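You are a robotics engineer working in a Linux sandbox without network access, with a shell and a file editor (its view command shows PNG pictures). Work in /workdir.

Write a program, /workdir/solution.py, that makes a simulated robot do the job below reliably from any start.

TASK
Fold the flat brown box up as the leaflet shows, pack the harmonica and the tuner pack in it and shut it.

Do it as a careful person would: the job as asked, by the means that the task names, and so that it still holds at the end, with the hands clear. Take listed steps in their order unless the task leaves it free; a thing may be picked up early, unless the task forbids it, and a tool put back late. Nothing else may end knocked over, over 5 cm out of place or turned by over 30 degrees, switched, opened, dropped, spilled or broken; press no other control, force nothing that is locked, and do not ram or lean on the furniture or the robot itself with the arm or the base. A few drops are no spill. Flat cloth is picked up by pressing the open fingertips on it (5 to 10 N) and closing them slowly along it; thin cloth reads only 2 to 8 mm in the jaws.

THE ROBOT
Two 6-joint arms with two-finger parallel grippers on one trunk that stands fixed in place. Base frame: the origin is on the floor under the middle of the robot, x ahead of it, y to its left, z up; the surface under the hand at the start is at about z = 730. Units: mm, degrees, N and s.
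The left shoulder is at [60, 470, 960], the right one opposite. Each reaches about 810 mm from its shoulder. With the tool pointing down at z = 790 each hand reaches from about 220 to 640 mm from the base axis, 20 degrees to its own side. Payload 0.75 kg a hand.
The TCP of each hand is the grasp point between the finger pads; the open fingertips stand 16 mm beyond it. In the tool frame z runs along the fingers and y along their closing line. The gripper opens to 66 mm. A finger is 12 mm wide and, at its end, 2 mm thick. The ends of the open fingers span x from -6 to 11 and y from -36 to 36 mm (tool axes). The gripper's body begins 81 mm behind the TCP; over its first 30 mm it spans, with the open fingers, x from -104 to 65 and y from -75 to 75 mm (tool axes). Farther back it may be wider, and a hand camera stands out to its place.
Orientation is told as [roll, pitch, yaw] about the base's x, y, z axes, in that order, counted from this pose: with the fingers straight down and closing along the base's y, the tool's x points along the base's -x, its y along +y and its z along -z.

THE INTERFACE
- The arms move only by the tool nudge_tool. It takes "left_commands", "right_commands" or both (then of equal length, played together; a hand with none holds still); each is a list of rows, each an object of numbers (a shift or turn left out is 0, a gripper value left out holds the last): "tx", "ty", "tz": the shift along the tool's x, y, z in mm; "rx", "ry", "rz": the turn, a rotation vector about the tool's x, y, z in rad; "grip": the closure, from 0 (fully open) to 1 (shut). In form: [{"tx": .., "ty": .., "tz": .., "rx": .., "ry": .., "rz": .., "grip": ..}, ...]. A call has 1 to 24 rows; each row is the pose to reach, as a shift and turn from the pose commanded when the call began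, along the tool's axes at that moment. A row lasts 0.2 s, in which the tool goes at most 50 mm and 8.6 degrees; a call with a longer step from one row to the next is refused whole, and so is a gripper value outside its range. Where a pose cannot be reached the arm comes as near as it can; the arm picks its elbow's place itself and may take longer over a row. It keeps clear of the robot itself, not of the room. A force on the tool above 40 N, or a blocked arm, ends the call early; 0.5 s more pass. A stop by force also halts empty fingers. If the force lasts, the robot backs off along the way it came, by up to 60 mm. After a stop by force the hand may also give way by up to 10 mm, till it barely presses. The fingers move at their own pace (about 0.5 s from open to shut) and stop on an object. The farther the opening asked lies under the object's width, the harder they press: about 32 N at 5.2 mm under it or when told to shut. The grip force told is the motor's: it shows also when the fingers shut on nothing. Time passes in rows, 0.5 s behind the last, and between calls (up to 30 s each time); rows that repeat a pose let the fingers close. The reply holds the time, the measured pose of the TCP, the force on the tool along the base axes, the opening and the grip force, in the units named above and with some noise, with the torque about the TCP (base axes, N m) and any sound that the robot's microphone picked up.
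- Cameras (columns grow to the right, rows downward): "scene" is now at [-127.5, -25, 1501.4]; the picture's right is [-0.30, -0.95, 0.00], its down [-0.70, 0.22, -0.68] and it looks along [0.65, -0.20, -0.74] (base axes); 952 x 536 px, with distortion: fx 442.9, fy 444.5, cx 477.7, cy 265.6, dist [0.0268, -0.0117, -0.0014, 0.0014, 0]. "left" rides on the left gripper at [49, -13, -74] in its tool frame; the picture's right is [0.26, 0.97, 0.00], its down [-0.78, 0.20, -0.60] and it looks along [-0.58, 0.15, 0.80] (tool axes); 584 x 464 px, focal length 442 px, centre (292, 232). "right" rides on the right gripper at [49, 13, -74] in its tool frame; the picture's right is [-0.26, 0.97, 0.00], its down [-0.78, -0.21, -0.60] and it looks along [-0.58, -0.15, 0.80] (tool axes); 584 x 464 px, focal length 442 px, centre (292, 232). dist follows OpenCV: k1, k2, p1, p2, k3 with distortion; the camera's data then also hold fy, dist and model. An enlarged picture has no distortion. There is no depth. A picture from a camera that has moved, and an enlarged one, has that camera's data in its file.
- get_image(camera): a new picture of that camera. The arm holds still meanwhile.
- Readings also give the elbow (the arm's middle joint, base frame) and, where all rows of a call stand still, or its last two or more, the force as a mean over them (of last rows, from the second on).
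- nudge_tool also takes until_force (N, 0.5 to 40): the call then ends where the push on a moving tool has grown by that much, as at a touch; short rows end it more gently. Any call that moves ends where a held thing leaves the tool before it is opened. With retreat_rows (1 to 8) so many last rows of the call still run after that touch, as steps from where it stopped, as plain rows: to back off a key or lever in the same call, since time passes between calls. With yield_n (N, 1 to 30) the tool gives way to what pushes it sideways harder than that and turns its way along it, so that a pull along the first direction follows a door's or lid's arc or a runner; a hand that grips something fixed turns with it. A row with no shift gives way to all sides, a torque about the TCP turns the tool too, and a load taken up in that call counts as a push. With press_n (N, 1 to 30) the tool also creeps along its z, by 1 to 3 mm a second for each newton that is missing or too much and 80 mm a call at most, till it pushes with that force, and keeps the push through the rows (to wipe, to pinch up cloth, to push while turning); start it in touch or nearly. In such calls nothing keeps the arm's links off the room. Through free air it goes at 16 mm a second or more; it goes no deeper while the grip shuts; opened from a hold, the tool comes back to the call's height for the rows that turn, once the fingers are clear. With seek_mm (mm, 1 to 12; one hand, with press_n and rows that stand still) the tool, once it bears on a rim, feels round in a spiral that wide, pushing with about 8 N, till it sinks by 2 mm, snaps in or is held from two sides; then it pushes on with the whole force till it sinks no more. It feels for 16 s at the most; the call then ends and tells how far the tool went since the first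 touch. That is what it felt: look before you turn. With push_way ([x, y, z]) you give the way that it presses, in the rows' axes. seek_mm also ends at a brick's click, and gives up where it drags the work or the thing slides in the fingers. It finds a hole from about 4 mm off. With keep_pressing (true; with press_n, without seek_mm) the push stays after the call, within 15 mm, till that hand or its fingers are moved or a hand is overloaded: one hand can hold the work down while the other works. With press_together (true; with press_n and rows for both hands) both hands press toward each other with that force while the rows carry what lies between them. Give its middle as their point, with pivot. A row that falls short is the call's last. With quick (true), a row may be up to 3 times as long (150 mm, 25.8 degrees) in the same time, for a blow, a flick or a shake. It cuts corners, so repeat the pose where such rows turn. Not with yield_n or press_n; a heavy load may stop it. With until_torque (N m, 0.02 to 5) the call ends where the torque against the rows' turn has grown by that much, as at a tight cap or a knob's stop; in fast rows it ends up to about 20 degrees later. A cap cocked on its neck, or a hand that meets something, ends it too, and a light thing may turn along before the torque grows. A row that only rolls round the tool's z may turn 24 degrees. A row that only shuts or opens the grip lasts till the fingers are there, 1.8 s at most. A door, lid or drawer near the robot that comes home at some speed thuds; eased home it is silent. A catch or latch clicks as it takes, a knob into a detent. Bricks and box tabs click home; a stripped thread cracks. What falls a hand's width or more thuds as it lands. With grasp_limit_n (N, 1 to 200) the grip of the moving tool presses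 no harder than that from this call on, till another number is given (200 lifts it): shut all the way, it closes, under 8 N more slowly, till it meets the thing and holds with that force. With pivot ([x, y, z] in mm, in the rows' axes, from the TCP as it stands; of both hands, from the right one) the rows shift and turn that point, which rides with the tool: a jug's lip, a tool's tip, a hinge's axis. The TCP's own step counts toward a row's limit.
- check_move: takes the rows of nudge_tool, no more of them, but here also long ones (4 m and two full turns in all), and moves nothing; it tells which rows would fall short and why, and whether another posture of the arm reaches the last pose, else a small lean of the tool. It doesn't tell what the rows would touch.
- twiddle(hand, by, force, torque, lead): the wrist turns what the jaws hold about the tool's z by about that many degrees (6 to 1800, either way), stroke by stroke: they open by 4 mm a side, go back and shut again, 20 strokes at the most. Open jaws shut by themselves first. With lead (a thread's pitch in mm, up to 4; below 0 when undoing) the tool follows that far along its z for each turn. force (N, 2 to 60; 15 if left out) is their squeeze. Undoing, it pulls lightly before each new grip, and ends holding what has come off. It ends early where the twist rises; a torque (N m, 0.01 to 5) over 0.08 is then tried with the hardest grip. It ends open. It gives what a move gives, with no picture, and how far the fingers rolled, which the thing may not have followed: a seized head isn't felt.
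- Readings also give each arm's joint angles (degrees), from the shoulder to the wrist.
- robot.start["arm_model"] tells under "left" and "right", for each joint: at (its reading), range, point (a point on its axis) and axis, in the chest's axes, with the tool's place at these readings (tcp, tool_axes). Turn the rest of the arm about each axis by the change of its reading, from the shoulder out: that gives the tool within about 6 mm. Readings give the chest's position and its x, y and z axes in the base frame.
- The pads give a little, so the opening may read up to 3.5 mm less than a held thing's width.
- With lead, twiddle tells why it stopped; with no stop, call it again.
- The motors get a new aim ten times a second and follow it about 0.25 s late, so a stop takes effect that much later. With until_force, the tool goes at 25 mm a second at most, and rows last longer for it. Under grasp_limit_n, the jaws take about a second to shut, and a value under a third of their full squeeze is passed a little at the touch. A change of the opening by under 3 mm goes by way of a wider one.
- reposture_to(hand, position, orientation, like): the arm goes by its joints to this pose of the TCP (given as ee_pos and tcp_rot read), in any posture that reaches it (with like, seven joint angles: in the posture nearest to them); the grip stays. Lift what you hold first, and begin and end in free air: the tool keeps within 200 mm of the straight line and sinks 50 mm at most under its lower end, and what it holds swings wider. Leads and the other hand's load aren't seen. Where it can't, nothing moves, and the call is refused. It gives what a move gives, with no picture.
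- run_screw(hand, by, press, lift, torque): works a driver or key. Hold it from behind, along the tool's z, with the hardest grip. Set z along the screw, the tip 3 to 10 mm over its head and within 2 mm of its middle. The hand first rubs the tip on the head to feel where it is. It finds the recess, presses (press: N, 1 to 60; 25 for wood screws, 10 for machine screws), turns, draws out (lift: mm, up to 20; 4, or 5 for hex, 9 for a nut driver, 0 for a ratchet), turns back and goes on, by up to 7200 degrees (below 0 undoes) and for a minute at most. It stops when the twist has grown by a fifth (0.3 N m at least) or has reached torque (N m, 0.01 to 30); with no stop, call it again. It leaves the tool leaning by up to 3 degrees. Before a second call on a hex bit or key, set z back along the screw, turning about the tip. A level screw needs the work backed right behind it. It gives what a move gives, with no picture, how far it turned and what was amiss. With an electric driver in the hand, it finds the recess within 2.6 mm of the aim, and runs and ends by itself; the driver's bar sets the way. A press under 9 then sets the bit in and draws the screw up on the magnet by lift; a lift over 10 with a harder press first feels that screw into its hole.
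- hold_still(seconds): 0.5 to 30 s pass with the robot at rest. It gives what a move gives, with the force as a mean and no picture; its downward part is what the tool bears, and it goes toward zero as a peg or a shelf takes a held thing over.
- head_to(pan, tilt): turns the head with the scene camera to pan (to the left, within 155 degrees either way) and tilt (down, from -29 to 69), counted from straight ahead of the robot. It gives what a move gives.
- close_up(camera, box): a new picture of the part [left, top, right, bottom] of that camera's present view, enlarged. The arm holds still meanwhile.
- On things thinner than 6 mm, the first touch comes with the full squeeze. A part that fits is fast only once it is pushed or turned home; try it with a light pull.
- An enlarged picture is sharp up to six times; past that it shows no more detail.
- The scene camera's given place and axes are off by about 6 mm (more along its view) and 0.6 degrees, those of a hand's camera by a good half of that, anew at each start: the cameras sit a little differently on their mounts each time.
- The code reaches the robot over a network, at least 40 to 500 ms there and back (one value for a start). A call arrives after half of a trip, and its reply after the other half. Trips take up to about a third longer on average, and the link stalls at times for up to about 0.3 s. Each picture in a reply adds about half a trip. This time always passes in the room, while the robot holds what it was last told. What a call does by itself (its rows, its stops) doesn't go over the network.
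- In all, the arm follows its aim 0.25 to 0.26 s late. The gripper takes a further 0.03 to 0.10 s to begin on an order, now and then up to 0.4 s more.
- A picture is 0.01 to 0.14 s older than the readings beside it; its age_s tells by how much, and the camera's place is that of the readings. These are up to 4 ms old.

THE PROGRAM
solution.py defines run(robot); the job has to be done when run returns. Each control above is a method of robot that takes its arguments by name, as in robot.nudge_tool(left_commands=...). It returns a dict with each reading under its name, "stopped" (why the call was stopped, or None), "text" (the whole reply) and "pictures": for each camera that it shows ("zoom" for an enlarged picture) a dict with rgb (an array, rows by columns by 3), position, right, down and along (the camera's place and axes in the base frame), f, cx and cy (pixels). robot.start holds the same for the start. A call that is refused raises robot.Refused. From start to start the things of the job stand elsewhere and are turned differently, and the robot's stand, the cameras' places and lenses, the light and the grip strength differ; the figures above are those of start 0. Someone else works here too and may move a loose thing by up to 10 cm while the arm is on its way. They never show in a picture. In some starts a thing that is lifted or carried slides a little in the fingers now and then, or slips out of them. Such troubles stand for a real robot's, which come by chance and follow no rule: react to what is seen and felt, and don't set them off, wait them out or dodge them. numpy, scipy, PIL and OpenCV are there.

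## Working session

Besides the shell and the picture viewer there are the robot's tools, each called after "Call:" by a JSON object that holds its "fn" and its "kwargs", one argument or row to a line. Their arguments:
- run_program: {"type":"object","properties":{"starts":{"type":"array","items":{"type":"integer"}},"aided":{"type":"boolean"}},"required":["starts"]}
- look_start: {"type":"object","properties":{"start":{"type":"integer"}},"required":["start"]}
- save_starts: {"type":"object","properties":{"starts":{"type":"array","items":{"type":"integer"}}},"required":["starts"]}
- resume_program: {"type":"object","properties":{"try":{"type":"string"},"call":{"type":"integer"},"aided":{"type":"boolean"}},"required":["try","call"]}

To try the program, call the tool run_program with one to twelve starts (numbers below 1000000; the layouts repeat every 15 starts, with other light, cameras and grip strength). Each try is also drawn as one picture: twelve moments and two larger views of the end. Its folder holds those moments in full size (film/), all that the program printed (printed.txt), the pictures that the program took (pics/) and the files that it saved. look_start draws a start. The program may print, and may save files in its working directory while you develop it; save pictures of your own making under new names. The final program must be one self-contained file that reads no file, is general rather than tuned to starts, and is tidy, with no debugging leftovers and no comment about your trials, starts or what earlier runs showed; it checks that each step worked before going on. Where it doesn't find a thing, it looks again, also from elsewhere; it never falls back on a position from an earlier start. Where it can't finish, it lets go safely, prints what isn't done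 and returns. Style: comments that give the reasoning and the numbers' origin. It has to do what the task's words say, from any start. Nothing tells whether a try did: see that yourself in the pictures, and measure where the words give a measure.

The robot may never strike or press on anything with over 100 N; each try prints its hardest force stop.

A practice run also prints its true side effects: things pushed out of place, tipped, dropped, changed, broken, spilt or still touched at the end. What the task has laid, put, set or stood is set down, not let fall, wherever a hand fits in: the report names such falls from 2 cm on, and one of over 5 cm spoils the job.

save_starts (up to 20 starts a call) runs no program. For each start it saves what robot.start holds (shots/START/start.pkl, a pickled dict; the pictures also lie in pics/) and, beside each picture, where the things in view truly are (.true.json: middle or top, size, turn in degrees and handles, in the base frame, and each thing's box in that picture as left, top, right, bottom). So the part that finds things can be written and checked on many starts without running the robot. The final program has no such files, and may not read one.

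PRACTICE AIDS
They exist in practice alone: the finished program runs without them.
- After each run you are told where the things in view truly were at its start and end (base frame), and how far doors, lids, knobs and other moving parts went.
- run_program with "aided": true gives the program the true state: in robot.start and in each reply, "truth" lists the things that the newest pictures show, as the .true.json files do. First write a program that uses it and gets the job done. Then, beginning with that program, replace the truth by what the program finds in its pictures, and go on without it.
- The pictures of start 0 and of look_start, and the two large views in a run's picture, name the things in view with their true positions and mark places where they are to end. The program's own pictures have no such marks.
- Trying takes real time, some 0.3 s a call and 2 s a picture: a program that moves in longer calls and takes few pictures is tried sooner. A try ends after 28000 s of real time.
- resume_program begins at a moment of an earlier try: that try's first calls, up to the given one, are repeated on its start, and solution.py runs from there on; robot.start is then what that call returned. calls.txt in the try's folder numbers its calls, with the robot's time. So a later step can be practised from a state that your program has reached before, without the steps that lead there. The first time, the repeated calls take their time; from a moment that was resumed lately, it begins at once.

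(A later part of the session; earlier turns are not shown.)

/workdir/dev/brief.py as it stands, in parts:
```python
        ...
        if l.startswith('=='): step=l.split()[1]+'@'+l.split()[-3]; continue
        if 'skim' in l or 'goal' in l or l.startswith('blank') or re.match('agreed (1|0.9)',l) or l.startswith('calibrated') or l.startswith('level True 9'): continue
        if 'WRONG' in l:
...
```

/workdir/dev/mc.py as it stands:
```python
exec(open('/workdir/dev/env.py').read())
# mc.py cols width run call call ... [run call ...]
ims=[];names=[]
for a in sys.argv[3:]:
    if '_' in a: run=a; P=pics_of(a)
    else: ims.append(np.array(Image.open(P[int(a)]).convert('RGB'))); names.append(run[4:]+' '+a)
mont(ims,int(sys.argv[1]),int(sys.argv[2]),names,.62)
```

Call:
{"fn": "run_program", "kwargs": {
  "starts": [52,67,45,46,47,48,50,53],
  "aided": true
}}

```text
start 52: the program ran to its end; ended at 413 s after 235 calls; force stops 0; side effects: none; picture: runs/070_start52/film.png
truly, at the start (base frame, mm): flat brown box middle [365.0, 115.0, 739.0], turned 180.0 degrees; harmonica middle [447.0, 383.0, 748.0], turned -59.0 degrees; flat brown box inside top [365.0, 114.0, 741.0], turned 180.0 degrees; tuner pack middle [439.0, -267.0, 749.0], turned 132.0 degrees; flat brown box back wall middle [364.0, 7.0, 739.0], turned to -0.0 degrees (shut 90.0, open 0.0); flat brown box lid middle [363.0, -96.0, 739.0], turned to 0.0 degrees (shut 90.0, open 0.0); black work board middle [364.0, 38.0, 734.0], turned -90.0 degrees; flat brown box right lid wing middle [261.0, -98.0, 739.0], turned to 0.0 degrees (shut 90.0, open 0.0); flat brown box right back ear middle [251.0, 9.0, 739.0], turned to 0.0 degrees (shut 90.0, open 0.0); flat brown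 box left lid wing middle [466.0, -100.0, 739.0], turned to 0.0 degrees (shut 90.0, open 0.0); flat brown box left back ear middle [477.0, 7.0, 739.0], turned to 0.0 degrees (shut 90.0, open 0.0); flat brown box lid flap middle [363.0, -194.0, 739.0], turned to 0.0 degrees (shut 90.0, open 0.0); flat brown box right side middle [252.0, 116.0, 739.0], turned to -0.0 degrees (shut 90.0, open 0.0); flat brown box wall top middle [366.0, 254.0, 739.0], turned to -0.0 degrees (shut 90.0, open 0.0); flat brown box front wall middle [366.0, 224.0, 739.0], turned to -0.0 degrees (shut 90.0, open 0.0); flat brown box inner wall middle [366.0, 283.0, 739.0], turned to -0.0 degrees (shut 90.0, open 0.0)
truly, at the end (base frame, mm): flat brown box middle [378.0, 128.0, 739.0], turned -178.0 degrees; harmonica middle [447.0, 383.0, 748.0], turned -59.0 degrees; flat brown box inside top [378.0, 126.0, 741.0], turned -178.0 degrees; tuner pack middle [439.0, -267.0, 749.0], turned 132.0 degrees; flat brown box wall top middle [374.0, 206.0, 793.0], turned to 83.6 degrees (shut 90.0, open 0.0); flat brown box front wall middle [374.0, 209.0, 766.0], turned to 89.5 degrees (shut 90.0, open 0.0); flat brown box inner wall middle [375.0, 202.0, 767.0], turned to 95.6 degrees (shut 90.0, open 0.0); flat brown box left front ear middle [431.0, 208.0, 765.0], turned to 89.6 degrees (shut 90.0, open 0.0); flat brown box left lid wing middle [466.0, -81.0, 768.0], turned to 96.4 degrees (shut 90.0, open 0.0); flat brown box right front ear middle [318.0, 204.0, 765.0], turned to 89.6 degrees (shut 90.0, open 0.0); flat brown box lid middle [387.0, -83.0, 747.0], turned to 3.0 degrees (shut 90.0, open 0.0); flat brown box right lid wing middle [306.0, -88.0, 768.0], turned to 93.9 degrees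 (shut 90.0, open 0.0); flat brown box left back ear middle [438.0, 51.0, 765.0], turned to 88.5 degrees (shut 90.0, open 0.0); flat brown box right back ear middle [324.0, 46.0, 765.0], turned to 86.8 degrees (shut 90.0, open 0.0); flat brown box back wall middle [382.0, 20.0, 740.0], turned to 1.8 degrees (shut 90.0, open 0.0); flat brown box lid flap middle [390.0, -172.0, 772.0], turned to 49.8 degrees (shut 90.0, open 0.0)
truly, parts that move: flat brown box back wall turns from 90 (shut) to 0 (open) degrees: -0 at the start, -3.5 to 90.5 on the way, 1.8 at the end; flat brown box lid turns from 90 (shut) to 0 (open) degrees: 0 at the start, -3.7 to 8.5 on the way, 3 at the end; flat brown box right lid wing turns from 90 (shut) to 0 (open) degrees: 0 at the start, 0 to 163.3 on the way, 93.9 at the end; flat brown box right back ear turns from 90 (shut) to 0 (open) degrees: 0 at the start, -39.6 to 159.5 on the way, 86.8 at the end; flat brown box left lid wing turns from 90 (shut) to 0 (open) degrees: 0 at the start, 0 to 167.3 on the way, 96.4 at the end; flat brown box left back ear turns from 90 (shut) to 0 (open) degrees: 0 at the start, -19.5 to 159.2 on the way, 88.5 at the end; flat brown box lid flap turns from 90 (shut) to 0 (open) degrees: 0 at the start, -3.4 to 102 on the way, 49.8 at the end; flat brown box right side turns from 90 (shut) to 0 (open) degrees: -0 at the start, -0.1 to 149.5 on the way, 91 at the end

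start 67: the program ran to its end; ended at 449 s after 235 calls; force stops 0; side effects: none; picture: runs/070_start67/film.png
truly, at the start (base frame, mm): flat brown box middle [365.0, 115.0, 739.0], turned 180.0 degrees; harmonica middle [447.0, 383.0, 748.0], turned -59.0 degrees; flat brown box inside top [365.0, 114.0, 741.0], turned 180.0 degrees; tuner pack middle [439.0, -267.0, 749.0], turned 132.0 degrees; flat brown box right back ear middle [251.0, 9.0, 739.0], turned to 0.0 degrees (shut 90.0, open 0.0); flat brown box right lid wing middle [261.0, -98.0, 739.0], turned to 0.0 degrees (shut 90.0, open 0.0); flat brown box back wall middle [364.0, 7.0, 739.0], turned to -0.0 degrees (shut 90.0, open 0.0); flat brown box lid middle [363.0, -96.0, 739.0], turned to 0.0 degrees (shut 90.0, open 0.0); black work board middle [364.0, 38.0, 734.0], turned -90.0 degrees; flat brown box inner wall middle [366.0, 283.0, 739.0], turned to -0.0 degrees (shut 90.0, open 0.0); flat brown box right side middle [252.0, 116.0, 739.0], turned to -0.0 degrees (shut 90.0, open 0.0); flat brown box wall top middle [366.0, 254.0, 739.0], turned to -0.0 degrees (shut 90.0, open 0.0); flat brown box lid flap middle [363.0, -194.0, 739.0], turned to 0.0 degrees (shut 90.0, open 0.0); flat brown box left front ear middle [479.0, 222.0, 739.0], turned to -0.0 degrees (shut 90.0, open 0.0); flat brown box left lid wing middle [466.0, -100.0, 739.0], turned to 0.0 degrees (shut 90.0, open 0.0); flat brown box front wall middle [366.0, 224.0, 739.0], turned to -0.0 degrees (shut 90.0, open 0.0)
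truly, at the end (base frame, mm): flat brown box middle [379.0, 130.0, 739.0], turned -178.0 degrees; harmonica middle [447.0, 383.0, 748.0], turned -59.0 degrees; flat brown box inside top [379.0, 129.0, 741.0], turned -178.0 degrees; tuner pack middle [439.0, -267.0, 749.0], turned 132.0 degrees; flat brown box wall top middle [376.0, 209.0, 793.0], turned to 82.9 degrees (shut 90.0, open 0.0); flat brown box front wall middle [376.0, 212.0, 766.0], turned to 89.5 degrees (shut 90.0, open 0.0); flat brown box inner wall middle [376.0, 205.0, 767.0], turned to 96.3 degrees (shut 90.0, open 0.0); flat brown box left front ear middle [433.0, 211.0, 765.0], turned to 89.6 degrees (shut 90.0, open 0.0); flat brown box left lid wing middle [467.0, -79.0, 768.0], turned to 97.1 degrees (shut 90.0, open 0.0); flat brown box lid middle [388.0, -80.0, 747.0], turned to 3.1 degrees (shut 90.0, open 0.0); flat brown box right front ear middle [319.0, 207.0, 766.0], turned to 89.6 degrees (shut 90.0, open 0.0); flat brown box right lid wing middle [307.0, -85.0, 768.0], turned to 94.5 degrees (shut 90.0, open 0.0); flat brown box left back ear middle [439.0, 54.0, 765.0], turned to 89.0 degrees (shut 90.0, open 0.0); flat brown box right back ear middle [325.0, 49.0, 766.0], turned to 88.3 degrees (shut 90.0, open 0.0); flat brown box lid flap middle [391.0, -169.0, 772.0], turned to 49.8 degrees (shut 90.0, open 0.0); flat brown box back wall middle [384.0, 22.0, 740.0], turned to 1.7 degrees (shut 90.0, open 0.0)
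truly, parts that move: flat brown box right back ear turns from 90 (shut) to 0 (open) degrees: 0 at the start, -27.9 to 157.8 on the way, 88.3 at the end; flat brown box right lid wing turns from 90 (shut) to 0 (open) degrees: 0 at the start, 0 to 163.1 on the way, 94.5 at the end; flat brown box back wall turns from 90 (shut) to 0 (open) degrees: -0 at the start, -4 to 90.5 on the way, 1.7 at the end; flat brown box lid turns from 90 (shut) to 0 (open) degrees: 0 at the start, -4.2 to 9.1 on the way, 3.1 at the end; flat brown box inner wall turns from 90 (shut) to 0 (open) degrees: -0 at the start, -0.1 to 100.8 on the way, 96.3 at the end; flat brown box right side turns from 90 (shut) to 0 (open) degrees: -0 at the start, -0 to 146.9 on the way, 89.9 at the end; flat brown box wall top turns from 90 (shut) to 0 (open) degrees: -0 at the start, -0 to 98.4 on the way, 82.9 at the end; flat brown box lid flap turns from 90 (shut) to 0 (open) degrees: 0 at the start, -5.9 to 100.9 on the way, 49.8 at the end

start 45: the program ran to its end; ended at 569 s after 221 calls; force stops 0; side effects: none; picture: runs/070_start45/film.png
truly, at the start (base frame, mm): flat brown box middle [451.0, -34.0, 739.0], turned -180.0 degrees; harmonica middle [517.0, 221.0, 748.0], turned 159.0 degrees; flat brown box inside top [451.0, -35.0, 741.0], turned -180.0 degrees; tuner pack middle [549.0, -430.0, 749.0], turned 180.0 degrees; flat brown box right front ear middle [338.0, 73.0, 739.0], turned to -0.0 degrees (shut 90.0, open 0.0); flat brown box inner wall middle [450.0, 134.0, 739.0], turned to -0.0 degrees (shut 90.0, open 0.0); flat brown box wall top middle [451.0, 104.0, 739.0], turned to -0.0 degrees (shut 90.0, open 0.0); flat brown box front wall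 middle [451.0, 75.0, 739.0], turned to -0.0 degrees (shut 90.0, open 0.0); flat brown box right side middle [338.0, -34.0, 739.0], turned to -0.0 degrees (shut 90.0, open 0.0); flat brown box right back ear middle [339.0, -142.0, 739.0], turned to 0.0 degrees (shut 90.0, open 0.0); flat brown box right lid wing middle [350.0, -249.0, 739.0], turned to 0.0 degrees (shut 90.0, open 0.0); flat brown box back wall middle [452.0, -142.0, 739.0], turned to -0.0 degrees (shut 90.0, open 0.0); black work board middle [452.0, -111.0, 734.0], turned -90.0 degrees; flat brown box left front ear middle [564.0, 74.0, 739.0], turned to -0.0 degrees (shut 90.0, open 0.0); flat brown box lid middle [452.0, -245.0, 739.0], turned to 0.0 degrees (shut 90.0, open 0.0); flat brown box left side middle [564.0, -33.0, 739.0], turned to -0.0 degrees (shut 90.0, open 0.0)
truly, at the end (base frame, mm): flat brown box middle [390.0, -30.0, 739.0], turned -179.0 degrees; harmonica middle [424.0, -27.0, 751.0], turned 91.0 degrees; flat brown box wall top middle [389.0, 49.0, 793.0], turned to 84.3 degrees (shut 90.0, open 0.0); flat brown box front wall middle [389.0, 52.0, 766.0], turned to 89.5 degrees (shut 90.0, open 0.0); flat brown box inner wall middle [389.0, 45.0, 767.0], turned to 94.8 degrees (shut 90.0, open 0.0); flat brown box lid flap middle [389.0, 41.0, 764.0], turned to 85.1 degrees (shut 90.0, open 0.0); flat brown box back wall middle [391.0, -112.0, 766.0], turned to 87.8 degrees (shut 90.0, open 0.0); flat brown box lid middle [390.0, -37.0, 789.0], turned to 94.7 degrees (shut 90.0, open 0.0); flat brown box left side middle [476.0, -29.0, 766.0], turned to 90.9 degrees (shut 90.0, open 0.0); flat brown box left lid wing middle [469.0, -33.0, 769.0], turned to 98.6 degrees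 (shut 90.0, open 0.0); flat brown box right front ear middle [333.0, 48.0, 765.0], turned to 89.6 degrees (shut 90.0, open 0.0); black work board middle [452.0, -112.0, 734.0], turned -90.0 degrees; flat brown box right back ear middle [335.0, -109.0, 765.0], turned to 89.5 degrees (shut 90.0, open 0.0); flat brown box right lid wing middle [310.0, -35.0, 769.0], turned to 94.5 degrees (shut 90.0, open 0.0); flat brown box right side middle [304.0, -31.0, 766.0], turned to 91.3 degrees (shut 90.0, open 0.0); box leaflet middle [776.0, -129.0, 863.0], turned -88.0 degrees
truly, parts that move: flat brown box right front ear turns from 90 (shut) to 0 (open) degrees: -0 at the start, -43.2 to 157.5 on the way, 89.6 at the end; flat brown box inner wall turns from 90 (shut) to 0 (open) degrees: -0 at the start, -0 to 100.2 on the way, 94.8 at the end; flat brown box wall top turns from 90 (shut) to 0 (open) degrees: -0 at the start, -0 to 97.7 on the way, 84.3 at the end; flat brown box front wall turns from 90 (shut) to 0 (open) degrees: -0 at the start, -0.1 to 90.5 on the way, 89.5 at the end; flat brown box right side turns from 90 (shut) to 0 (open) degrees: -0 at the start, -0 to 150.4 on the way, 91.3 at the end; flat brown box right back ear turns from 90 (shut) to 0 (open) degrees: 0 at the start, -43.1 to 161.3 on the way, 89.5 at the end; flat brown box right lid wing turns from 90 (shut) to 0 (open) degrees: 0 at the start, 0 to 164.6 on the way, 94.5 at the end; flat brown box back wall turns from 90 (shut) to 0 (open) degrees: -0 at the start, -4 to 90.5 on the way, 87.8 at the end

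start 46: the program ran to its end; ended at 560 s after 233 calls; force stops 1, the hardest at 41 N; side effects: none; picture: runs/070_start46/film.png
truly, at the start (base frame, mm): flat brown box middle [475.0, -1.0, 739.0], turned 179.0 degrees; harmonica middle [468.0, 290.0, 748.0], turned -136.0 degrees; flat brown box inside top [475.0, -3.0, 741.0], turned 179.0 degrees; tuner pack middle [394.0, -478.0, 749.0], turned 5.0 degrees; flat brown box right front ear middle [364.0, 108.0, 739.0], turned to -0.0 degrees (shut 90.0, open 0.0); flat brown box right side middle [362.0, 1.0, 739.0], turned to -0.0 degrees (shut 90.0, open 0.0); flat brown box front wall middle [477.0, 107.0, 739.0], turned to -0.0 degrees (shut 90.0, open 0.0); flat brown box wall top middle [477.0, 137.0, 739.0], turned to -0.0 degrees (shut 90.0, open 0.0); flat brown box right lid wing middle [369.0, -214.0, 739.0], turned to 0.0 degrees (shut 90.0, open 0.0); flat brown box inner wall middle [478.0, 167.0, 739.0], turned to -0.0 degrees (shut 90.0, open 0.0); flat brown box right back ear middle [360.0, -107.0, 739.0], turned to 0.0 degrees (shut 90.0, open 0.0); flat brown box lid middle [472.0, -212.0, 739.0], turned to 0.0 degrees (shut 90.0, open 0.0); flat brown box back wall middle [473.0, -109.0, 739.0], turned to -0.0 degrees (shut 90.0, open 0.0); flat brown box lid flap middle [470.0, -311.0, 739.0], turned to 0.0 degrees (shut 90.0, open 0.0); black work board middle [474.0, -79.0, 734.0], turned -91.0 degrees; flat brown box left front ear middle [590.0, 105.0, 739.0], turned to -0.0 degrees (shut 90.0, open 0.0)
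truly, at the end (base frame, mm): flat brown box middle [399.0, 11.0, 739.0], turned -173.0 degrees; harmonica middle [431.0, 15.0, 751.0], turned 97.0 degrees; flat brown box wall top middle [389.0, 89.0, 793.0], turned to 83.1 degrees (shut 90.0, open 0.0); flat brown box back wall middle [408.0, -71.0, 766.0], turned to 87.8 degrees (shut 90.0, open 0.0); flat brown box front wall middle [389.0, 92.0, 766.0], turned to 89.5 degrees (shut 90.0, open 0.0); flat brown box inner wall middle [390.0, 85.0, 767.0], turned to 96.0 degrees (shut 90.0, open 0.0); flat brown box lid flap middle [390.0, 81.0, 765.0], turned to 85.5 degrees (shut 90.0, open 0.0); flat brown box left side middle [484.0, 21.0, 766.0], turned to 89.9 degrees (shut 90.0, open 0.0); flat brown box left lid wing middle [478.0, 16.0, 769.0], turned to 96.5 degrees (shut 90.0, open 0.0); black work board middle [474.0, -79.0, 734.0], turned -91.0 degrees; flat brown box lid middle [399.0, 4.0, 790.0], turned to 94.3 degrees (shut 90.0, open 0.0); flat brown box right back ear middle [351.0, -73.0, 765.0], turned to 89.5 degrees (shut 90.0, open 0.0); flat brown box right front ear middle [333.0, 82.0, 765.0], turned to 89.6 degrees (shut 90.0, open 0.0); flat brown box right lid wing middle [320.0, -3.0, 769.0], turned to 96.1 degrees (shut 90.0, open 0.0); flat brown box right side middle [313.0, 1.0, 766.0], turned to 91.1 degrees (shut 90.0, open 0.0); box leaflet middle [805.0, -77.0, 863.0], turned -90.0 degrees
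truly, parts that move: flat brown box right front ear turns from 90 (shut) to 0 (open) degrees: -0 at the start, -27.9 to 160.5 on the way, 89.6 at the end; flat brown box right side turns from 90 (shut) to 0 (open) degrees: -0 at the start, -0 to 146.9 on the way, 91.1 at the end; flat brown box front wall turns from 90 (shut) to 0 (open) degrees: -0 at the start, -0 to 90.5 on the way, 89.5 at the end; flat brown box wall top turns from 90 (shut) to 0 (open) degrees: -0 at the start, -0 to 97.2 on the way, 83.1 at the end; flat brown box right lid wing turns from 90 (shut) to 0 (open) degrees: 0 at the start, 0 to 165.5 on the way, 96.1 at the end; flat brown box inner wall turns from 90 (shut) to 0 (open) degrees: -0 at the start, -0 to 100.2 on the way, 96 at the end; flat brown box right back ear turns from 90 (shut) to 0 (open) degrees: 0 at the start, -27.9 to 157.1 on the way, 89.5 at the end; flat brown box lid turns from 90 (shut) to 0 (open) degrees: 0 at the start, -2.7 to 94.3 on the way, 94.3 at the end

start 47: the program ran to its end; ended at 544 s after 217 calls; force stops 0; side effects: none; picture: runs/070_start47/film.png
truly, at the start (base frame, mm): flat brown box middle [373.0, 66.0, 739.0], turned 180.0 degrees; harmonica middle [333.0, 319.0, 748.0], turned 131.0 degrees; flat brown box inside top [373.0, 64.0, 741.0], turned 180.0 degrees; tuner pack middle [411.0, -335.0, 749.0], turned -72.0 degrees; flat brown box lid middle [372.0, -146.0, 739.0], turned to 0.0 degrees (shut 90.0, open 0.0); flat brown box back wall middle [373.0, -43.0, 739.0], turned to -0.0 degrees (shut 90.0, open 0.0); flat brown box right lid wing middle [270.0, -149.0, 739.0], turned to 0.0 degrees (shut 90.0, open 0.0); flat brown box right back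 ear middle [260.0, -42.0, 739.0], turned to 0.0 degrees (shut 90.0, open 0.0); black work board middle [373.0, -12.0, 734.0], turned -90.0 degrees; flat brown box right front ear middle [260.0, 173.0, 739.0], turned to -0.0 degrees (shut 90.0, open 0.0); flat brown box front wall middle [373.0, 174.0, 739.0], turned to -0.0 degrees (shut 90.0, open 0.0); flat brown box wall top middle [373.0, 204.0, 739.0], turned to -0.0 degrees (shut 90.0, open 0.0); flat brown box lid flap middle [372.0, -244.0, 739.0], turned to 0.0 degrees (shut 90.0, open 0.0); flat brown box left lid wing middle [475.0, -149.0, 739.0], turned to 0.0 degrees (shut 90.0, open 0.0); flat brown box inner wall middle [374.0, 233.0, 739.0], turned to -0.0 degrees (shut 90.0, open 0.0); flat brown box left back ear middle [486.0, -42.0, 739.0], turned to 0.0 degrees (shut 90.0, open 0.0)
truly, at the end (base frame, mm): flat brown box middle [385.0, 80.0, 739.0], turned -179.0 degrees; harmonica middle [418.0, 85.0, 751.0], turned 91.0 degrees; flat brown box wall top middle [384.0, 159.0, 793.0], turned to 83.5 degrees (shut 90.0, open 0.0); flat brown box front wall middle [384.0, 162.0, 766.0], turned to 89.5 degrees (shut 90.0, open 0.0); flat brown box inner wall middle [384.0, 155.0, 767.0], turned to 95.7 degrees (shut 90.0, open 0.0); flat brown box lid flap middle [384.0, 151.0, 764.0], turned to 85.2 degrees (shut 90.0, open 0.0); flat brown box back wall middle [386.0, -2.0, 766.0], turned to 87.8 degrees (shut 90.0, open 0.0); flat brown box right front ear middle [327.0, 158.0, 766.0], turned to 89.6 degrees (shut 90.0, open 0.0); flat brown box left back ear middle [443.0, 3.0, 765.0], turned to 89.5 degrees (shut 90.0, open 0.0); flat brown box lid middle [385.0, 73.0, 789.0], turned to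 94.6 degrees (shut 90.0, open 0.0); flat brown box right back ear middle [329.0, 1.0, 766.0], turned to 89.5 degrees (shut 90.0, open 0.0); black work board middle [373.0, -12.0, 734.0], turned -90.0 degrees; flat brown box left lid wing middle [464.0, 77.0, 769.0], turned to 97.8 degrees (shut 90.0, open 0.0); flat brown box left side middle [471.0, 82.0, 766.0], turned to 91.2 degrees (shut 90.0, open 0.0); flat brown box right lid wing middle [305.0, 75.0, 769.0], turned to 94.9 degrees (shut 90.0, open 0.0); flat brown box right side middle [299.0, 79.0, 766.0], turned to 90.7 degrees (shut 90.0, open 0.0)
truly, parts that move: flat brown box lid turns from 90 (shut) to 0 (open) degrees: 0 at the start, -4 to 94.6 on the way, 94.6 at the end; flat brown box back wall turns from 90 (shut) to 0 (open) degrees: -0 at the start, -3.3 to 90.5 on the way, 87.8 at the end; flat brown box right lid wing turns from 90 (shut) to 0 (open) degrees: 0 at the start, 0 to 164.8 on the way, 94.9 at the end; flat brown box right back ear turns from 90 (shut) to 0 (open) degrees: 0 at the start, -39 to 160.2 on the way, 89.5 at the end; flat brown box right front ear turns from 90 (shut) to 0 (open) degrees: -0 at the start, -39.1 to 159.5 on the way, 89.6 at the end; flat brown box front wall turns from 90 (shut) to 0 (open) degrees: -0 at the start, -0.1 to 90.5 on the way, 89.5 at the end; flat brown box wall top turns from 90 (shut) to 0 (open) degrees: -0 at the start, -0 to 97.6 on the way, 83.5 at the end; flat brown box lid flap turns from 90 (shut) to 0 (open) degrees: 0 at the start, -5.7 to 127.2 on the way, 85.2 at the end

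start 48: the program ran to its end; ended at 476 s after 217 calls; force stops 0; side effects: none; picture: runs/070_start48/film.png
truly, at the start (base frame, mm): flat brown box middle [456.0, 15.0, 739.0], turned -179.0 degrees; harmonica middle [406.0, 301.0, 748.0], turned 162.0 degrees; flat brown box inside top [456.0, 13.0, 741.0], turned -179.0 degrees; tuner pack middle [517.0, -376.0, 749.0], turned -168.0 degrees; flat brown box right back ear middle [345.0, -94.0, 739.0], turned to 0.0 degrees (shut 90.0, open 0.0); flat brown box right lid wing middle [357.0, -201.0, 739.0], turned to 0.0 degrees (shut 90.0, open 0.0); flat brown box back wall middle [458.0, -94.0, 739.0], turned to -0.0 degrees (shut 90.0, open 0.0); flat brown box lid middle [459.0, -197.0, 739.0], turned to 0.0 degrees (shut 90.0, open 0.0); flat brown box right side middle [343.0, 13.0, 739.0], turned to -0.0 degrees (shut 90.0, open 0.0); black work board middle [457.0, -63.0, 734.0], turned -89.0 degrees; flat brown box right front ear middle [342.0, 121.0, 739.0], turned to -0.0 degrees (shut 90.0, open 0.0); flat brown box lid flap middle [460.0, -295.0, 739.0], turned to 0.0 degrees (shut 90.0, open 0.0); flat brown box left lid wing middle [561.0, -199.0, 739.0], turned to 0.0 degrees (shut 90.0, open 0.0); flat brown box wall top middle [454.0, 153.0, 739.0], turned to -0.0 degrees (shut 90.0, open 0.0); flat brown box inner wall middle [454.0, 182.0, 739.0], turned to -0.0 degrees (shut 90.0, open 0.0); flat brown box left back ear middle [571.0, -91.0, 739.0], turned to 0.0 degrees (shut 90.0, open 0.0)
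truly, at the end (base frame, mm): flat brown box middle [386.0, 17.0, 739.0], turned -178.0 degrees; harmonica middle [420.0, 18.0, 751.0], turned 92.0 degrees; flat brown box wall top middle [384.0, 95.0, 793.0], turned to 83.7 degrees (shut 90.0, open 0.0); flat brown box front wall middle [384.0, 99.0, 766.0], turned to 89.5 degrees (shut 90.0, open 0.0); flat brown box inner wall middle [384.0, 92.0, 767.0], turned to 95.5 degrees (shut 90.0, open 0.0); flat brown box lid flap middle [384.0, 87.0, 766.0], turned to 86.0 degrees (shut 90.0, open 0.0); flat brown box back wall middle [388.0, -66.0, 766.0], turned to 87.7 degrees (shut 90.0, open 0.0); flat brown box left lid wing middle [466.0, 15.0, 770.0], turned to 96.5 degrees (shut 90.0, open 0.0); flat brown box left side middle [472.0, 19.0, 766.0], turned to 91.2 degrees (shut 90.0, open 0.0); flat brown box lid middle [386.0, 10.0, 790.0], turned to 93.8 degrees (shut 90.0, open 0.0); black work board middle [457.0, -63.0, 734.0], turned -89.0 degrees; flat brown box right front ear middle [327.0, 94.0, 766.0], turned to 89.6 degrees (shut 90.0, open 0.0); flat brown box right back ear middle [331.0, -63.0, 766.0], turned to 89.5 degrees (shut 90.0, open 0.0); flat brown box right lid wing middle [305.0, 10.0, 770.0], turned to 92.9 degrees (shut 90.0, open 0.0); flat brown box right side middle [300.0, 15.0, 766.0], turned to 90.0 degrees (shut 90.0, open 0.0); box leaflet middle [776.0, -81.0, 863.0], turned -87.0 degrees
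truly, parts that move: flat brown box right back ear turns from 90 (shut) to 0 (open) degrees: 0 at the start, -23.6 to 156.2 on the way, 89.5 at the end; flat brown box right lid wing turns from 90 (shut) to 0 (open) degrees: 0 at the start, 0 to 162 on the way, 92.9 at the end; flat brown box back wall turns from 90 (shut) to 0 (open) degrees: -0 at the start, -4.2 to 90.5 on the way, 87.7 at the end; flat brown box lid turns from 90 (shut) to 0 (open) degrees: 0 at the start, -2.9 to 93.8 on the way, 93.8 at the end; flat brown box right side turns from 90 (shut) to 0 (open) degrees: -0 at the start, -0 to 144.7 on the way, 90 at the end; flat brown box right front ear turns from 90 (shut) to 0 (open) degrees: -0 at the start, -23.6 to 162.1 on the way, 89.6 at the end; flat brown box lid flap turns from 90 (shut) to 0 (open) degrees: 0 at the start, 0 to 128.4 on the way, 86 at the end; flat brown box left lid wing turns from 90 (shut) to 0 (open) degrees: 0 at the start, 0 to 168.8 on the way, 96.5 at the end

start 50: the program ran to its end; ended at 584 s after 232 calls; force stops 0; side effects: none; picture: runs/070_start50/film.png
truly, at the start (base frame, mm): flat brown box middle [336.0, -36.0, 739.0], turned -179.0 degrees; harmonica middle [275.0, 256.0, 748.0], turned 76.0 degrees; flat brown box inside top [336.0, -37.0, 741.0], turned -179.0 degrees; tuner pack middle [362.0, -480.0, 749.0], turned 94.0 degrees; flat brown box left lid wing middle [444.0, -248.0, 739.0], turned to 0.0 degrees (shut 90.0, open 0.0); flat brown box lid flap middle [344.0, -345.0, 739.0], turned to 0.0 degrees (shut 90.0, open 0.0); flat brown box front wall middle [334.0, 73.0, 739.0], turned to -0.0 degrees (shut 90.0, open 0.0); flat brown box lid middle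 [341.0, -247.0, 739.0], turned to 0.0 degrees (shut 90.0, open 0.0); flat brown box wall top middle [333.0, 102.0, 739.0], turned to -0.0 degrees (shut 90.0, open 0.0); flat brown box inner wall middle [332.0, 132.0, 739.0], turned to -0.0 degrees (shut 90.0, open 0.0); flat brown box left front ear middle [447.0, 74.0, 739.0], turned to -0.0 degrees (shut 90.0, open 0.0); flat brown box left side middle [450.0, -33.0, 739.0], turned to -0.0 degrees (shut 90.0, open 0.0); flat brown box right front ear middle [221.0, 69.0, 739.0], turned to -0.0 degrees (shut 90.0, open 0.0); flat brown box right side middle [223.0, -38.0, 739.0], turned to -0.0 degrees (shut 90.0, open 0.0); flat brown box left back ear middle [452.0, -141.0, 739.0], turned to 0.0 degrees (shut 90.0, open 0.0); black work board middle [338.0, -113.0, 734.0], turned -89.0 degrees
truly, at the end (base frame, mm): flat brown box middle [387.0, -20.0, 739.0], turned 180.0 degrees; harmonica middle [423.0, -9.0, 751.0], turned 91.0 degrees; flat brown box wall top middle [388.0, 58.0, 793.0], turned to 83.6 degrees (shut 90.0, open 0.0); flat brown box front wall middle [388.0, 62.0, 766.0], turned to 89.5 degrees (shut 90.0, open 0.0); flat brown box inner wall middle [388.0, 55.0, 767.0], turned to 95.6 degrees (shut 90.0, open 0.0); flat brown box lid flap middle [388.0, 50.0, 767.0], turned to 86.3 degrees (shut 90.0, open 0.0); flat brown box back wall middle [387.0, -103.0, 766.0], turned to 87.7 degrees (shut 90.0, open 0.0); flat brown box right front ear middle [331.0, 58.0, 766.0], turned to 89.6 degrees (shut 90.0, open 0.0); flat brown box left back ear middle [444.0, -99.0, 765.0], turned to 89.7 degrees (shut 90.0, open 0.0); flat brown box lid middle [387.0, -27.0, 791.0], turned to 93.5 degrees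 (shut 90.0, open 0.0); flat brown box right back ear middle [331.0, -98.0, 766.0], turned to 89.9 degrees (shut 90.0, open 0.0); flat brown box left lid wing middle [467.0, -24.0, 771.0], turned to 97.7 degrees (shut 90.0, open 0.0); black work board middle [338.0, -113.0, 734.0], turned -89.0 degrees; flat brown box left side middle [473.0, -20.0, 766.0], turned to 91.2 degrees (shut 90.0, open 0.0); flat brown box right lid wing middle [308.0, -24.0, 770.0], turned to 95.9 degrees (shut 90.0, open 0.0); flat brown box right side middle [301.0, -20.0, 766.0], turned to 90.9 degrees (shut 90.0, open 0.0)
truly, parts that move: flat brown box left lid wing turns from 90 (shut) to 0 (open) degrees: 0 at the start, 0 to 168.5 on the way, 97.7 at the end; flat brown box lid flap turns from 90 (shut) to 0 (open) degrees: 0 at the start, -5.8 to 124.8 on the way, 86.3 at the end; flat brown box front wall turns from 90 (shut) to 0 (open) degrees: -0 at the start, -1.3 to 90.5 on the way, 89.5 at the end; flat brown box lid turns from 90 (shut) to 0 (open) degrees: 0 at the start, -3.7 to 93.5 on the way, 93.5 at the end; flat brown box wall top turns from 90 (shut) to 0 (open) degrees: -0 at the start, -0 to 97.5 on the way, 83.6 at the end; flat brown box inner wall turns from 90 (shut) to 0 (open) degrees: -0 at the start, -0 to 100.6 on the way, 95.6 at the end; flat brown box left front ear turns from 90 (shut) to 0 (open) degrees: -0 at the start, -27.9 to 156.8 on the way, 89.6 at the end; flat brown box left side turns from 90 (shut) to 0 (open) degrees: -0 at the start, -0 to 146.8 on the way, 91.2 at the end

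start 53: the program ran to its end; ended at 483 s after 218 calls; force stops 0; side effects: none; picture: runs/070_start53/film.png
truly, at the start (base frame, mm): flat brown box middle [339.0, -3.0, 739.0], turned -179.0 degrees; harmonica middle [249.0, 332.0, 748.0], turned 93.0 degrees; flat brown box inside top [339.0, -5.0, 741.0], turned -179.0 degrees; tuner pack middle [272.0, -417.0, 749.0], turned -155.0 degrees; flat brown box front wall middle [337.0, 105.0, 739.0], turned to -0.0 degrees (shut 90.0, open 0.0); flat brown box wall top middle [337.0, 135.0, 739.0], turned to -0.0 degrees (shut 90.0, open 0.0); flat brown box inner wall middle [336.0, 165.0, 739.0], turned to -0.0 degrees (shut 90.0, open 0.0); flat brown box right front ear middle [224.0, 103.0, 739.0], turned to -0.0 degrees (shut 90.0, open 0.0); flat brown box left front ear middle [450.0, 106.0, 739.0], turned to -0.0 degrees (shut 90.0, open 0.0); flat brown box right side middle [226.0, -5.0, 739.0], turned to -0.0 degrees (shut 90.0, open 0.0); flat brown box left side middle [452.0, -1.0, 739.0], turned to -0.0 degrees (shut 90.0, open 0.0); black work board middle [340.0, -81.0, 734.0], turned -89.0 degrees; flat brown box lid middle [342.0, -214.0, 739.0], turned to 0.0 degrees (shut 90.0, open 0.0); flat brown box back wall middle [341.0, -111.0, 739.0], turned to -0.0 degrees (shut 90.0, open 0.0); flat brown box right lid wing middle [240.0, -219.0, 739.0], turned to 0.0 degrees (shut 90.0, open 0.0); flat brown box right back ear middle [228.0, -112.0, 739.0], turned to 0.0 degrees (shut 90.0, open 0.0)
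truly, at the end (base frame, mm): flat brown box middle [382.0, 8.0, 739.0], turned -179.0 degrees; harmonica middle [417.0, 12.0, 751.0], turned 92.0 degrees; flat brown box wall top middle [381.0, 87.0, 793.0], turned to 83.5 degrees (shut 90.0, open 0.0); flat brown box front wall middle [381.0, 90.0, 766.0], turned to 89.5 degrees (shut 90.0, open 0.0); flat brown box inner wall middle [381.0, 83.0, 767.0], turned to 95.7 degrees (shut 90.0, open 0.0); flat brown box lid flap middle [381.0, 78.0, 764.0], turned to 85.1 degrees (shut 90.0, open 0.0); flat brown box right front ear middle [324.0, 86.0, 766.0], turned to 89.6 degrees (shut 90.0, open 0.0); flat brown box back wall middle [383.0, -75.0, 766.0], turned to 87.8 degrees (shut 90.0, open 0.0); flat brown box lid middle [382.0, 1.0, 789.0], turned to 94.7 degrees (shut 90.0, open 0.0); flat brown box right back ear middle [327.0, -71.0, 766.0], turned to 89.5 degrees (shut 90.0, open 0.0); flat brown box left lid wing middle [462.0, 5.0, 769.0], turned to 97.5 degrees (shut 90.0, open 0.0); flat brown box left side middle [468.0, 9.0, 766.0], turned to 90.8 degrees (shut 90.0, open 0.0); black work board middle [340.0, -80.0, 734.0], turned -89.0 degrees; flat brown box right lid wing middle [302.0, 2.0, 769.0], turned to 94.4 degrees (shut 90.0, open 0.0); flat brown box right side middle [296.0, 7.0, 766.0], turned to 90.9 degrees (shut 90.0, open 0.0); box leaflet middle [671.0, -79.0, 863.0], turned -93.0 degrees
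truly, parts that move: flat brown box front wall turns from 90 (shut) to 0 (open) degrees: -0 at the start, -0.1 to 90.6 on the way, 89.5 at the end; flat brown box wall top turns from 90 (shut) to 0 (open) degrees: -0 at the start, -0 to 98.5 on the way, 83.5 at the end; flat brown box inner wall turns from 90 (shut) to 0 (open) degrees: -0 at the start, -0 to 100.5 on the way, 95.7 at the end; flat brown box right front ear turns from 90 (shut) to 0 (open) degrees: -0 at the start, -50.7 to 158.5 on the way, 89.6 at the end; flat brown box left front ear turns from 90 (shut) to 0 (open) degrees: -0 at the start, -18.3 to 158 on the way, 89.6 at the end; flat brown box right side turns from 90 (shut) to 0 (open) degrees: -0 at the start, -0 to 152.4 on the way, 90.9 at the end; flat brown box left side turns from 90 (shut) to 0 (open) degrees: -0 at the start, -0 to 142.8 on the way, 90.8 at the end; flat brown box lid turns from 90 (shut) to 0 (open) degrees: 0 at the start, -4.4 to 94.7 on the way, 94.7 at the end
```

```bash
cd /workdir; sed -i "s/if 'skim' in l or/if ' bear ' in l or ' short [' in ' '+l or 'skim' in l or/" dev/brief.py; python3 dev/brief.py 070 | cut -c1-200 | awk '!s[substr($0,1,40)]++ || /####/' | head -70;  sed -n '/== 17/,$p' runs/070_start52/log.txt | cut -c1-190 | head -12; python3 dev/mc.py 2 700 070_start52 $(sed -n '/== 17/,$p' runs/070_start52/log.txt | grep -E "item harm" | head -4 | awk '{print $1}')
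```

```text
#### 070_start45
19@197 The box is folded, packed and shut.
#### 070_start46
16@166 STOP 169 stopped in row 8 (right hand): the force on the tool passed its limit at 41 N 
16@166   170 trouble: L[-2 18 5] e[0 0 0] F[-4 4 8] g65 R[-31 -227  8] e[0 0 0] F[-1 -1 8] g65 | [-0.  -1.5 -1. ] 0 wing- 149, lid -0
16@166 FAILED
19@209 The box is folded, packed and shut.
#### 070_start47
19@194 The box is folded, packed and shut.
#### 070_start48
#### 070_start50
3@56  64 look 0.85 moved [1.9 1.5] err [-0.6  0.1  0. ] side-=93 | fear- -36, side- 94, bear- -36 | WRONG fear- -7/-36
19@208 The box is folded, packed and shut.
#### 070_start52
11@125    # 134 right hand out of reach, approached as far as the arm can: row 20 (row 20: the arm would meet the other arm; short by 4.0 mm and 0.0 degrees)
17@168  171 item harmonica scene err None res [2.1 2.5 2.6]
17@168  172 item harmonica scene err None res [ 4.3 15.5 19. ]
17@168  173 item harmonica scene err None res [3.7 5.6 6.1]
17@168  174 item harmonica scene err None res [ 4.3 17. ]
17@168  175 item harmonica scene err None res [2.2 2.5 2.6]
17@168  177 item harmonica scene err None res [2.1 2.4 2.6]
17@168  178 item harmonica scene err None res [ 4.4 10.1 21. ]
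17@168  179 item harmonica scene err None res [3.7 5.  6.5]
17@168  180 item harmonica scene err None res [4.5 5.7]
17@168  181 item harmonica scene err None res [2.2 2.5 2.7]
17@168 Trouble: the harmonica is not in sight
17@168   183 trouble: L[29 308 190] e[-1 -1 0] F[4 0 -1] g66 R[10 -350 194] e[3 0 4] F[5 4 0] g66 | [-0.3 -1.2  0.2] 0
17@168 FAILED
17@168  187 item harmonica scene err None res [2.2 2.5 2.6]
17@168  188 item harmonica scene err None res [ 4.  15.1 21.9]
17@168  189 item harmonica scene err None res [2.5 3.7 6. ]
17@168  190 item harmonica scene err None res [ 2.7  4.2 17.3]
17@168  191 item harmonica scene err None res [2.2 2.5 2.6]
17@168  193 item harmonica scene err None res [2.2 2.5 2.6]
17@168  194 item harmonica scene err None res [4.1]
17@168  195 item harmonica scene err None res [3.7 5.7 6.7]
17@168  196 item harmonica scene err None res [ 4.4  5.5 18.7]
17@168  197 item harmonica scene err None res [2.2 2.5 2.7]
17@168   199 trouble: L[31 310 195] e[1 0 5] F[4 0 0] g66 R[12 -349 196] e[5 1 6] F[3 3 0] g66 | [-0.2 -0.9  0.2] 0
17@168  203 item harmonica scene err None res [2.2 2.5 2.6]
17@168  204 item harmonica scene err None res [ 4.3 14.7 16.8]
17@168  205 item harmonica scene err None res [3.7 6.  6.8]
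17@168  206 item harmonica scene err None res [ 3.4  4.2 15.3]
17@168  207 item harmonica scene err None res [2.2 2.4 2.6]
17@168  209 item harmonica scene err None res [2.1 2.4 2.6]
17@168  210 item harmonica scene err None res [4.2]
17@168  211 item harmonica scene err None res [3.7 4.9 6. ]
17@168  212 item harmonica scene err None res [4.5 4.7]
17@168  213 item harmonica scene err None res [2.2 2.5 2.7]
17@168   215 trouble: L[30 307 193] e[0 -2 3] F[4 0 0] g66 R[12 -348 197] e[5 3 7] F[5 2 0] g66 | [-0.3 -0.9  0.2] 0
17@168  219 item harmonica scene err None res [2.1 2.5 2.6]
17@168  220 item harmonica scene err None res [ 3.9 15.2]
17@168  221 item harmonica scene err None res [3.6 4.1 5.8]
17@168  222 item harmonica scene err None res [ 4.3 19.6]
17@168  223 item harmonica scene err None res [2.2 2.4 2.6]
17@168  225 item harmonica scene err None res [2.2 2.5 2.6]
17@168  226 item harmonica scene err None res [ 4.2 10.1 22.4]
17@168  227 item harmonica scene err None res [3.7 5.3 6. ]
17@168  228 item harmonica scene err None res [4.4 5.6]
17@168  229 item harmonica scene err None res [2.2 2.4 2.7]
17@168   231 trouble: L[31 309 194] e[2 0 4] F[4 0 -1] g66 R[12 -349 199] e[4 1 9] F[4 2 1] g66 | [-0.3 -0.8  0. ] 0
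17@168 Not done: pack the harmonica; pack the tuner pack; shut the lid.
#### 070_start53
#### 070_start67
17@168   183 trouble: L[31 308 192] e[2 -1 2] F[2 -1 0] g66 R[10 -349 194] e[2 1 4] F[4 2 -1] g66 | [ 0.3 -0.4 -0.2] 0
17@168   199 trouble: L[30 309 196] e[2 0 6] F[0 0 1] g66 R[11 -351 194] e[3 0 4] F[5 3 0] g66 | [ 0.2 -0.3 -0.2] 0
17@168   215 trouble: L[29 306 196] e[1 -3 6] F[-2 0 0] g66 R[11 -350 197] e[3 1 7] F[5 3 0] g66 | [ 0.2 -0.3 -0.2] 0
17@168   231 trouble: L[30 307 194] e[1 -2 4] F[-1 0 0] g66 R[12 -351 196] e[4 0 6] F[4 3 0] g66 | [ 0.2 -0.3 -0.2] 0
== 17 pack the harmonica: call 168 t 365
 171 item harmonica scene err None res [2.1 2.5 2.6] in box [ 78.3 253.6  10. ] -59.0 0 
 172 item harmonica scene err None res [ 4.3 15.5 19. ] in box [ 78.3 253.6  10. ] -59.0 0 
 173 item harmonica scene err None res [3.7 5.6 6.1] in box [ 78.3 253.6  10. ] -59.0 0 
 174 item harmonica scene err None res [ 4.3 17. ] in box [ 78.3 253.6  10. ] -59.0 0 
 175 item harmonica scene err None res [2.2 2.5 2.6] in box [ 78.3 253.6  10. ] -59.0 0 
 177 item harmonica scene err None res [2.1 2.4 2.6] in box [ 78.3 253.6  10. ] -59.0 0 
 178 item harmonica scene err None res [ 4.4 10.1 21. ] in box [ 78.3 253.6  10. ] -59.0 0 
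 179 item harmonica scene err None res [3.7 5.  6.5] in box [ 78.3 253.6  10. ] -59.0 0 
 180 item harmonica scene err None res [4.5 5.7] in box [ 78.3 253.6  10. ] -59.0 0 
 181 item harmonica scene err None res [2.2 2.5 2.7] in box [ 78.3 253.6  10. ] -59.0 0 
Trouble: the harmonica is not in sight
```

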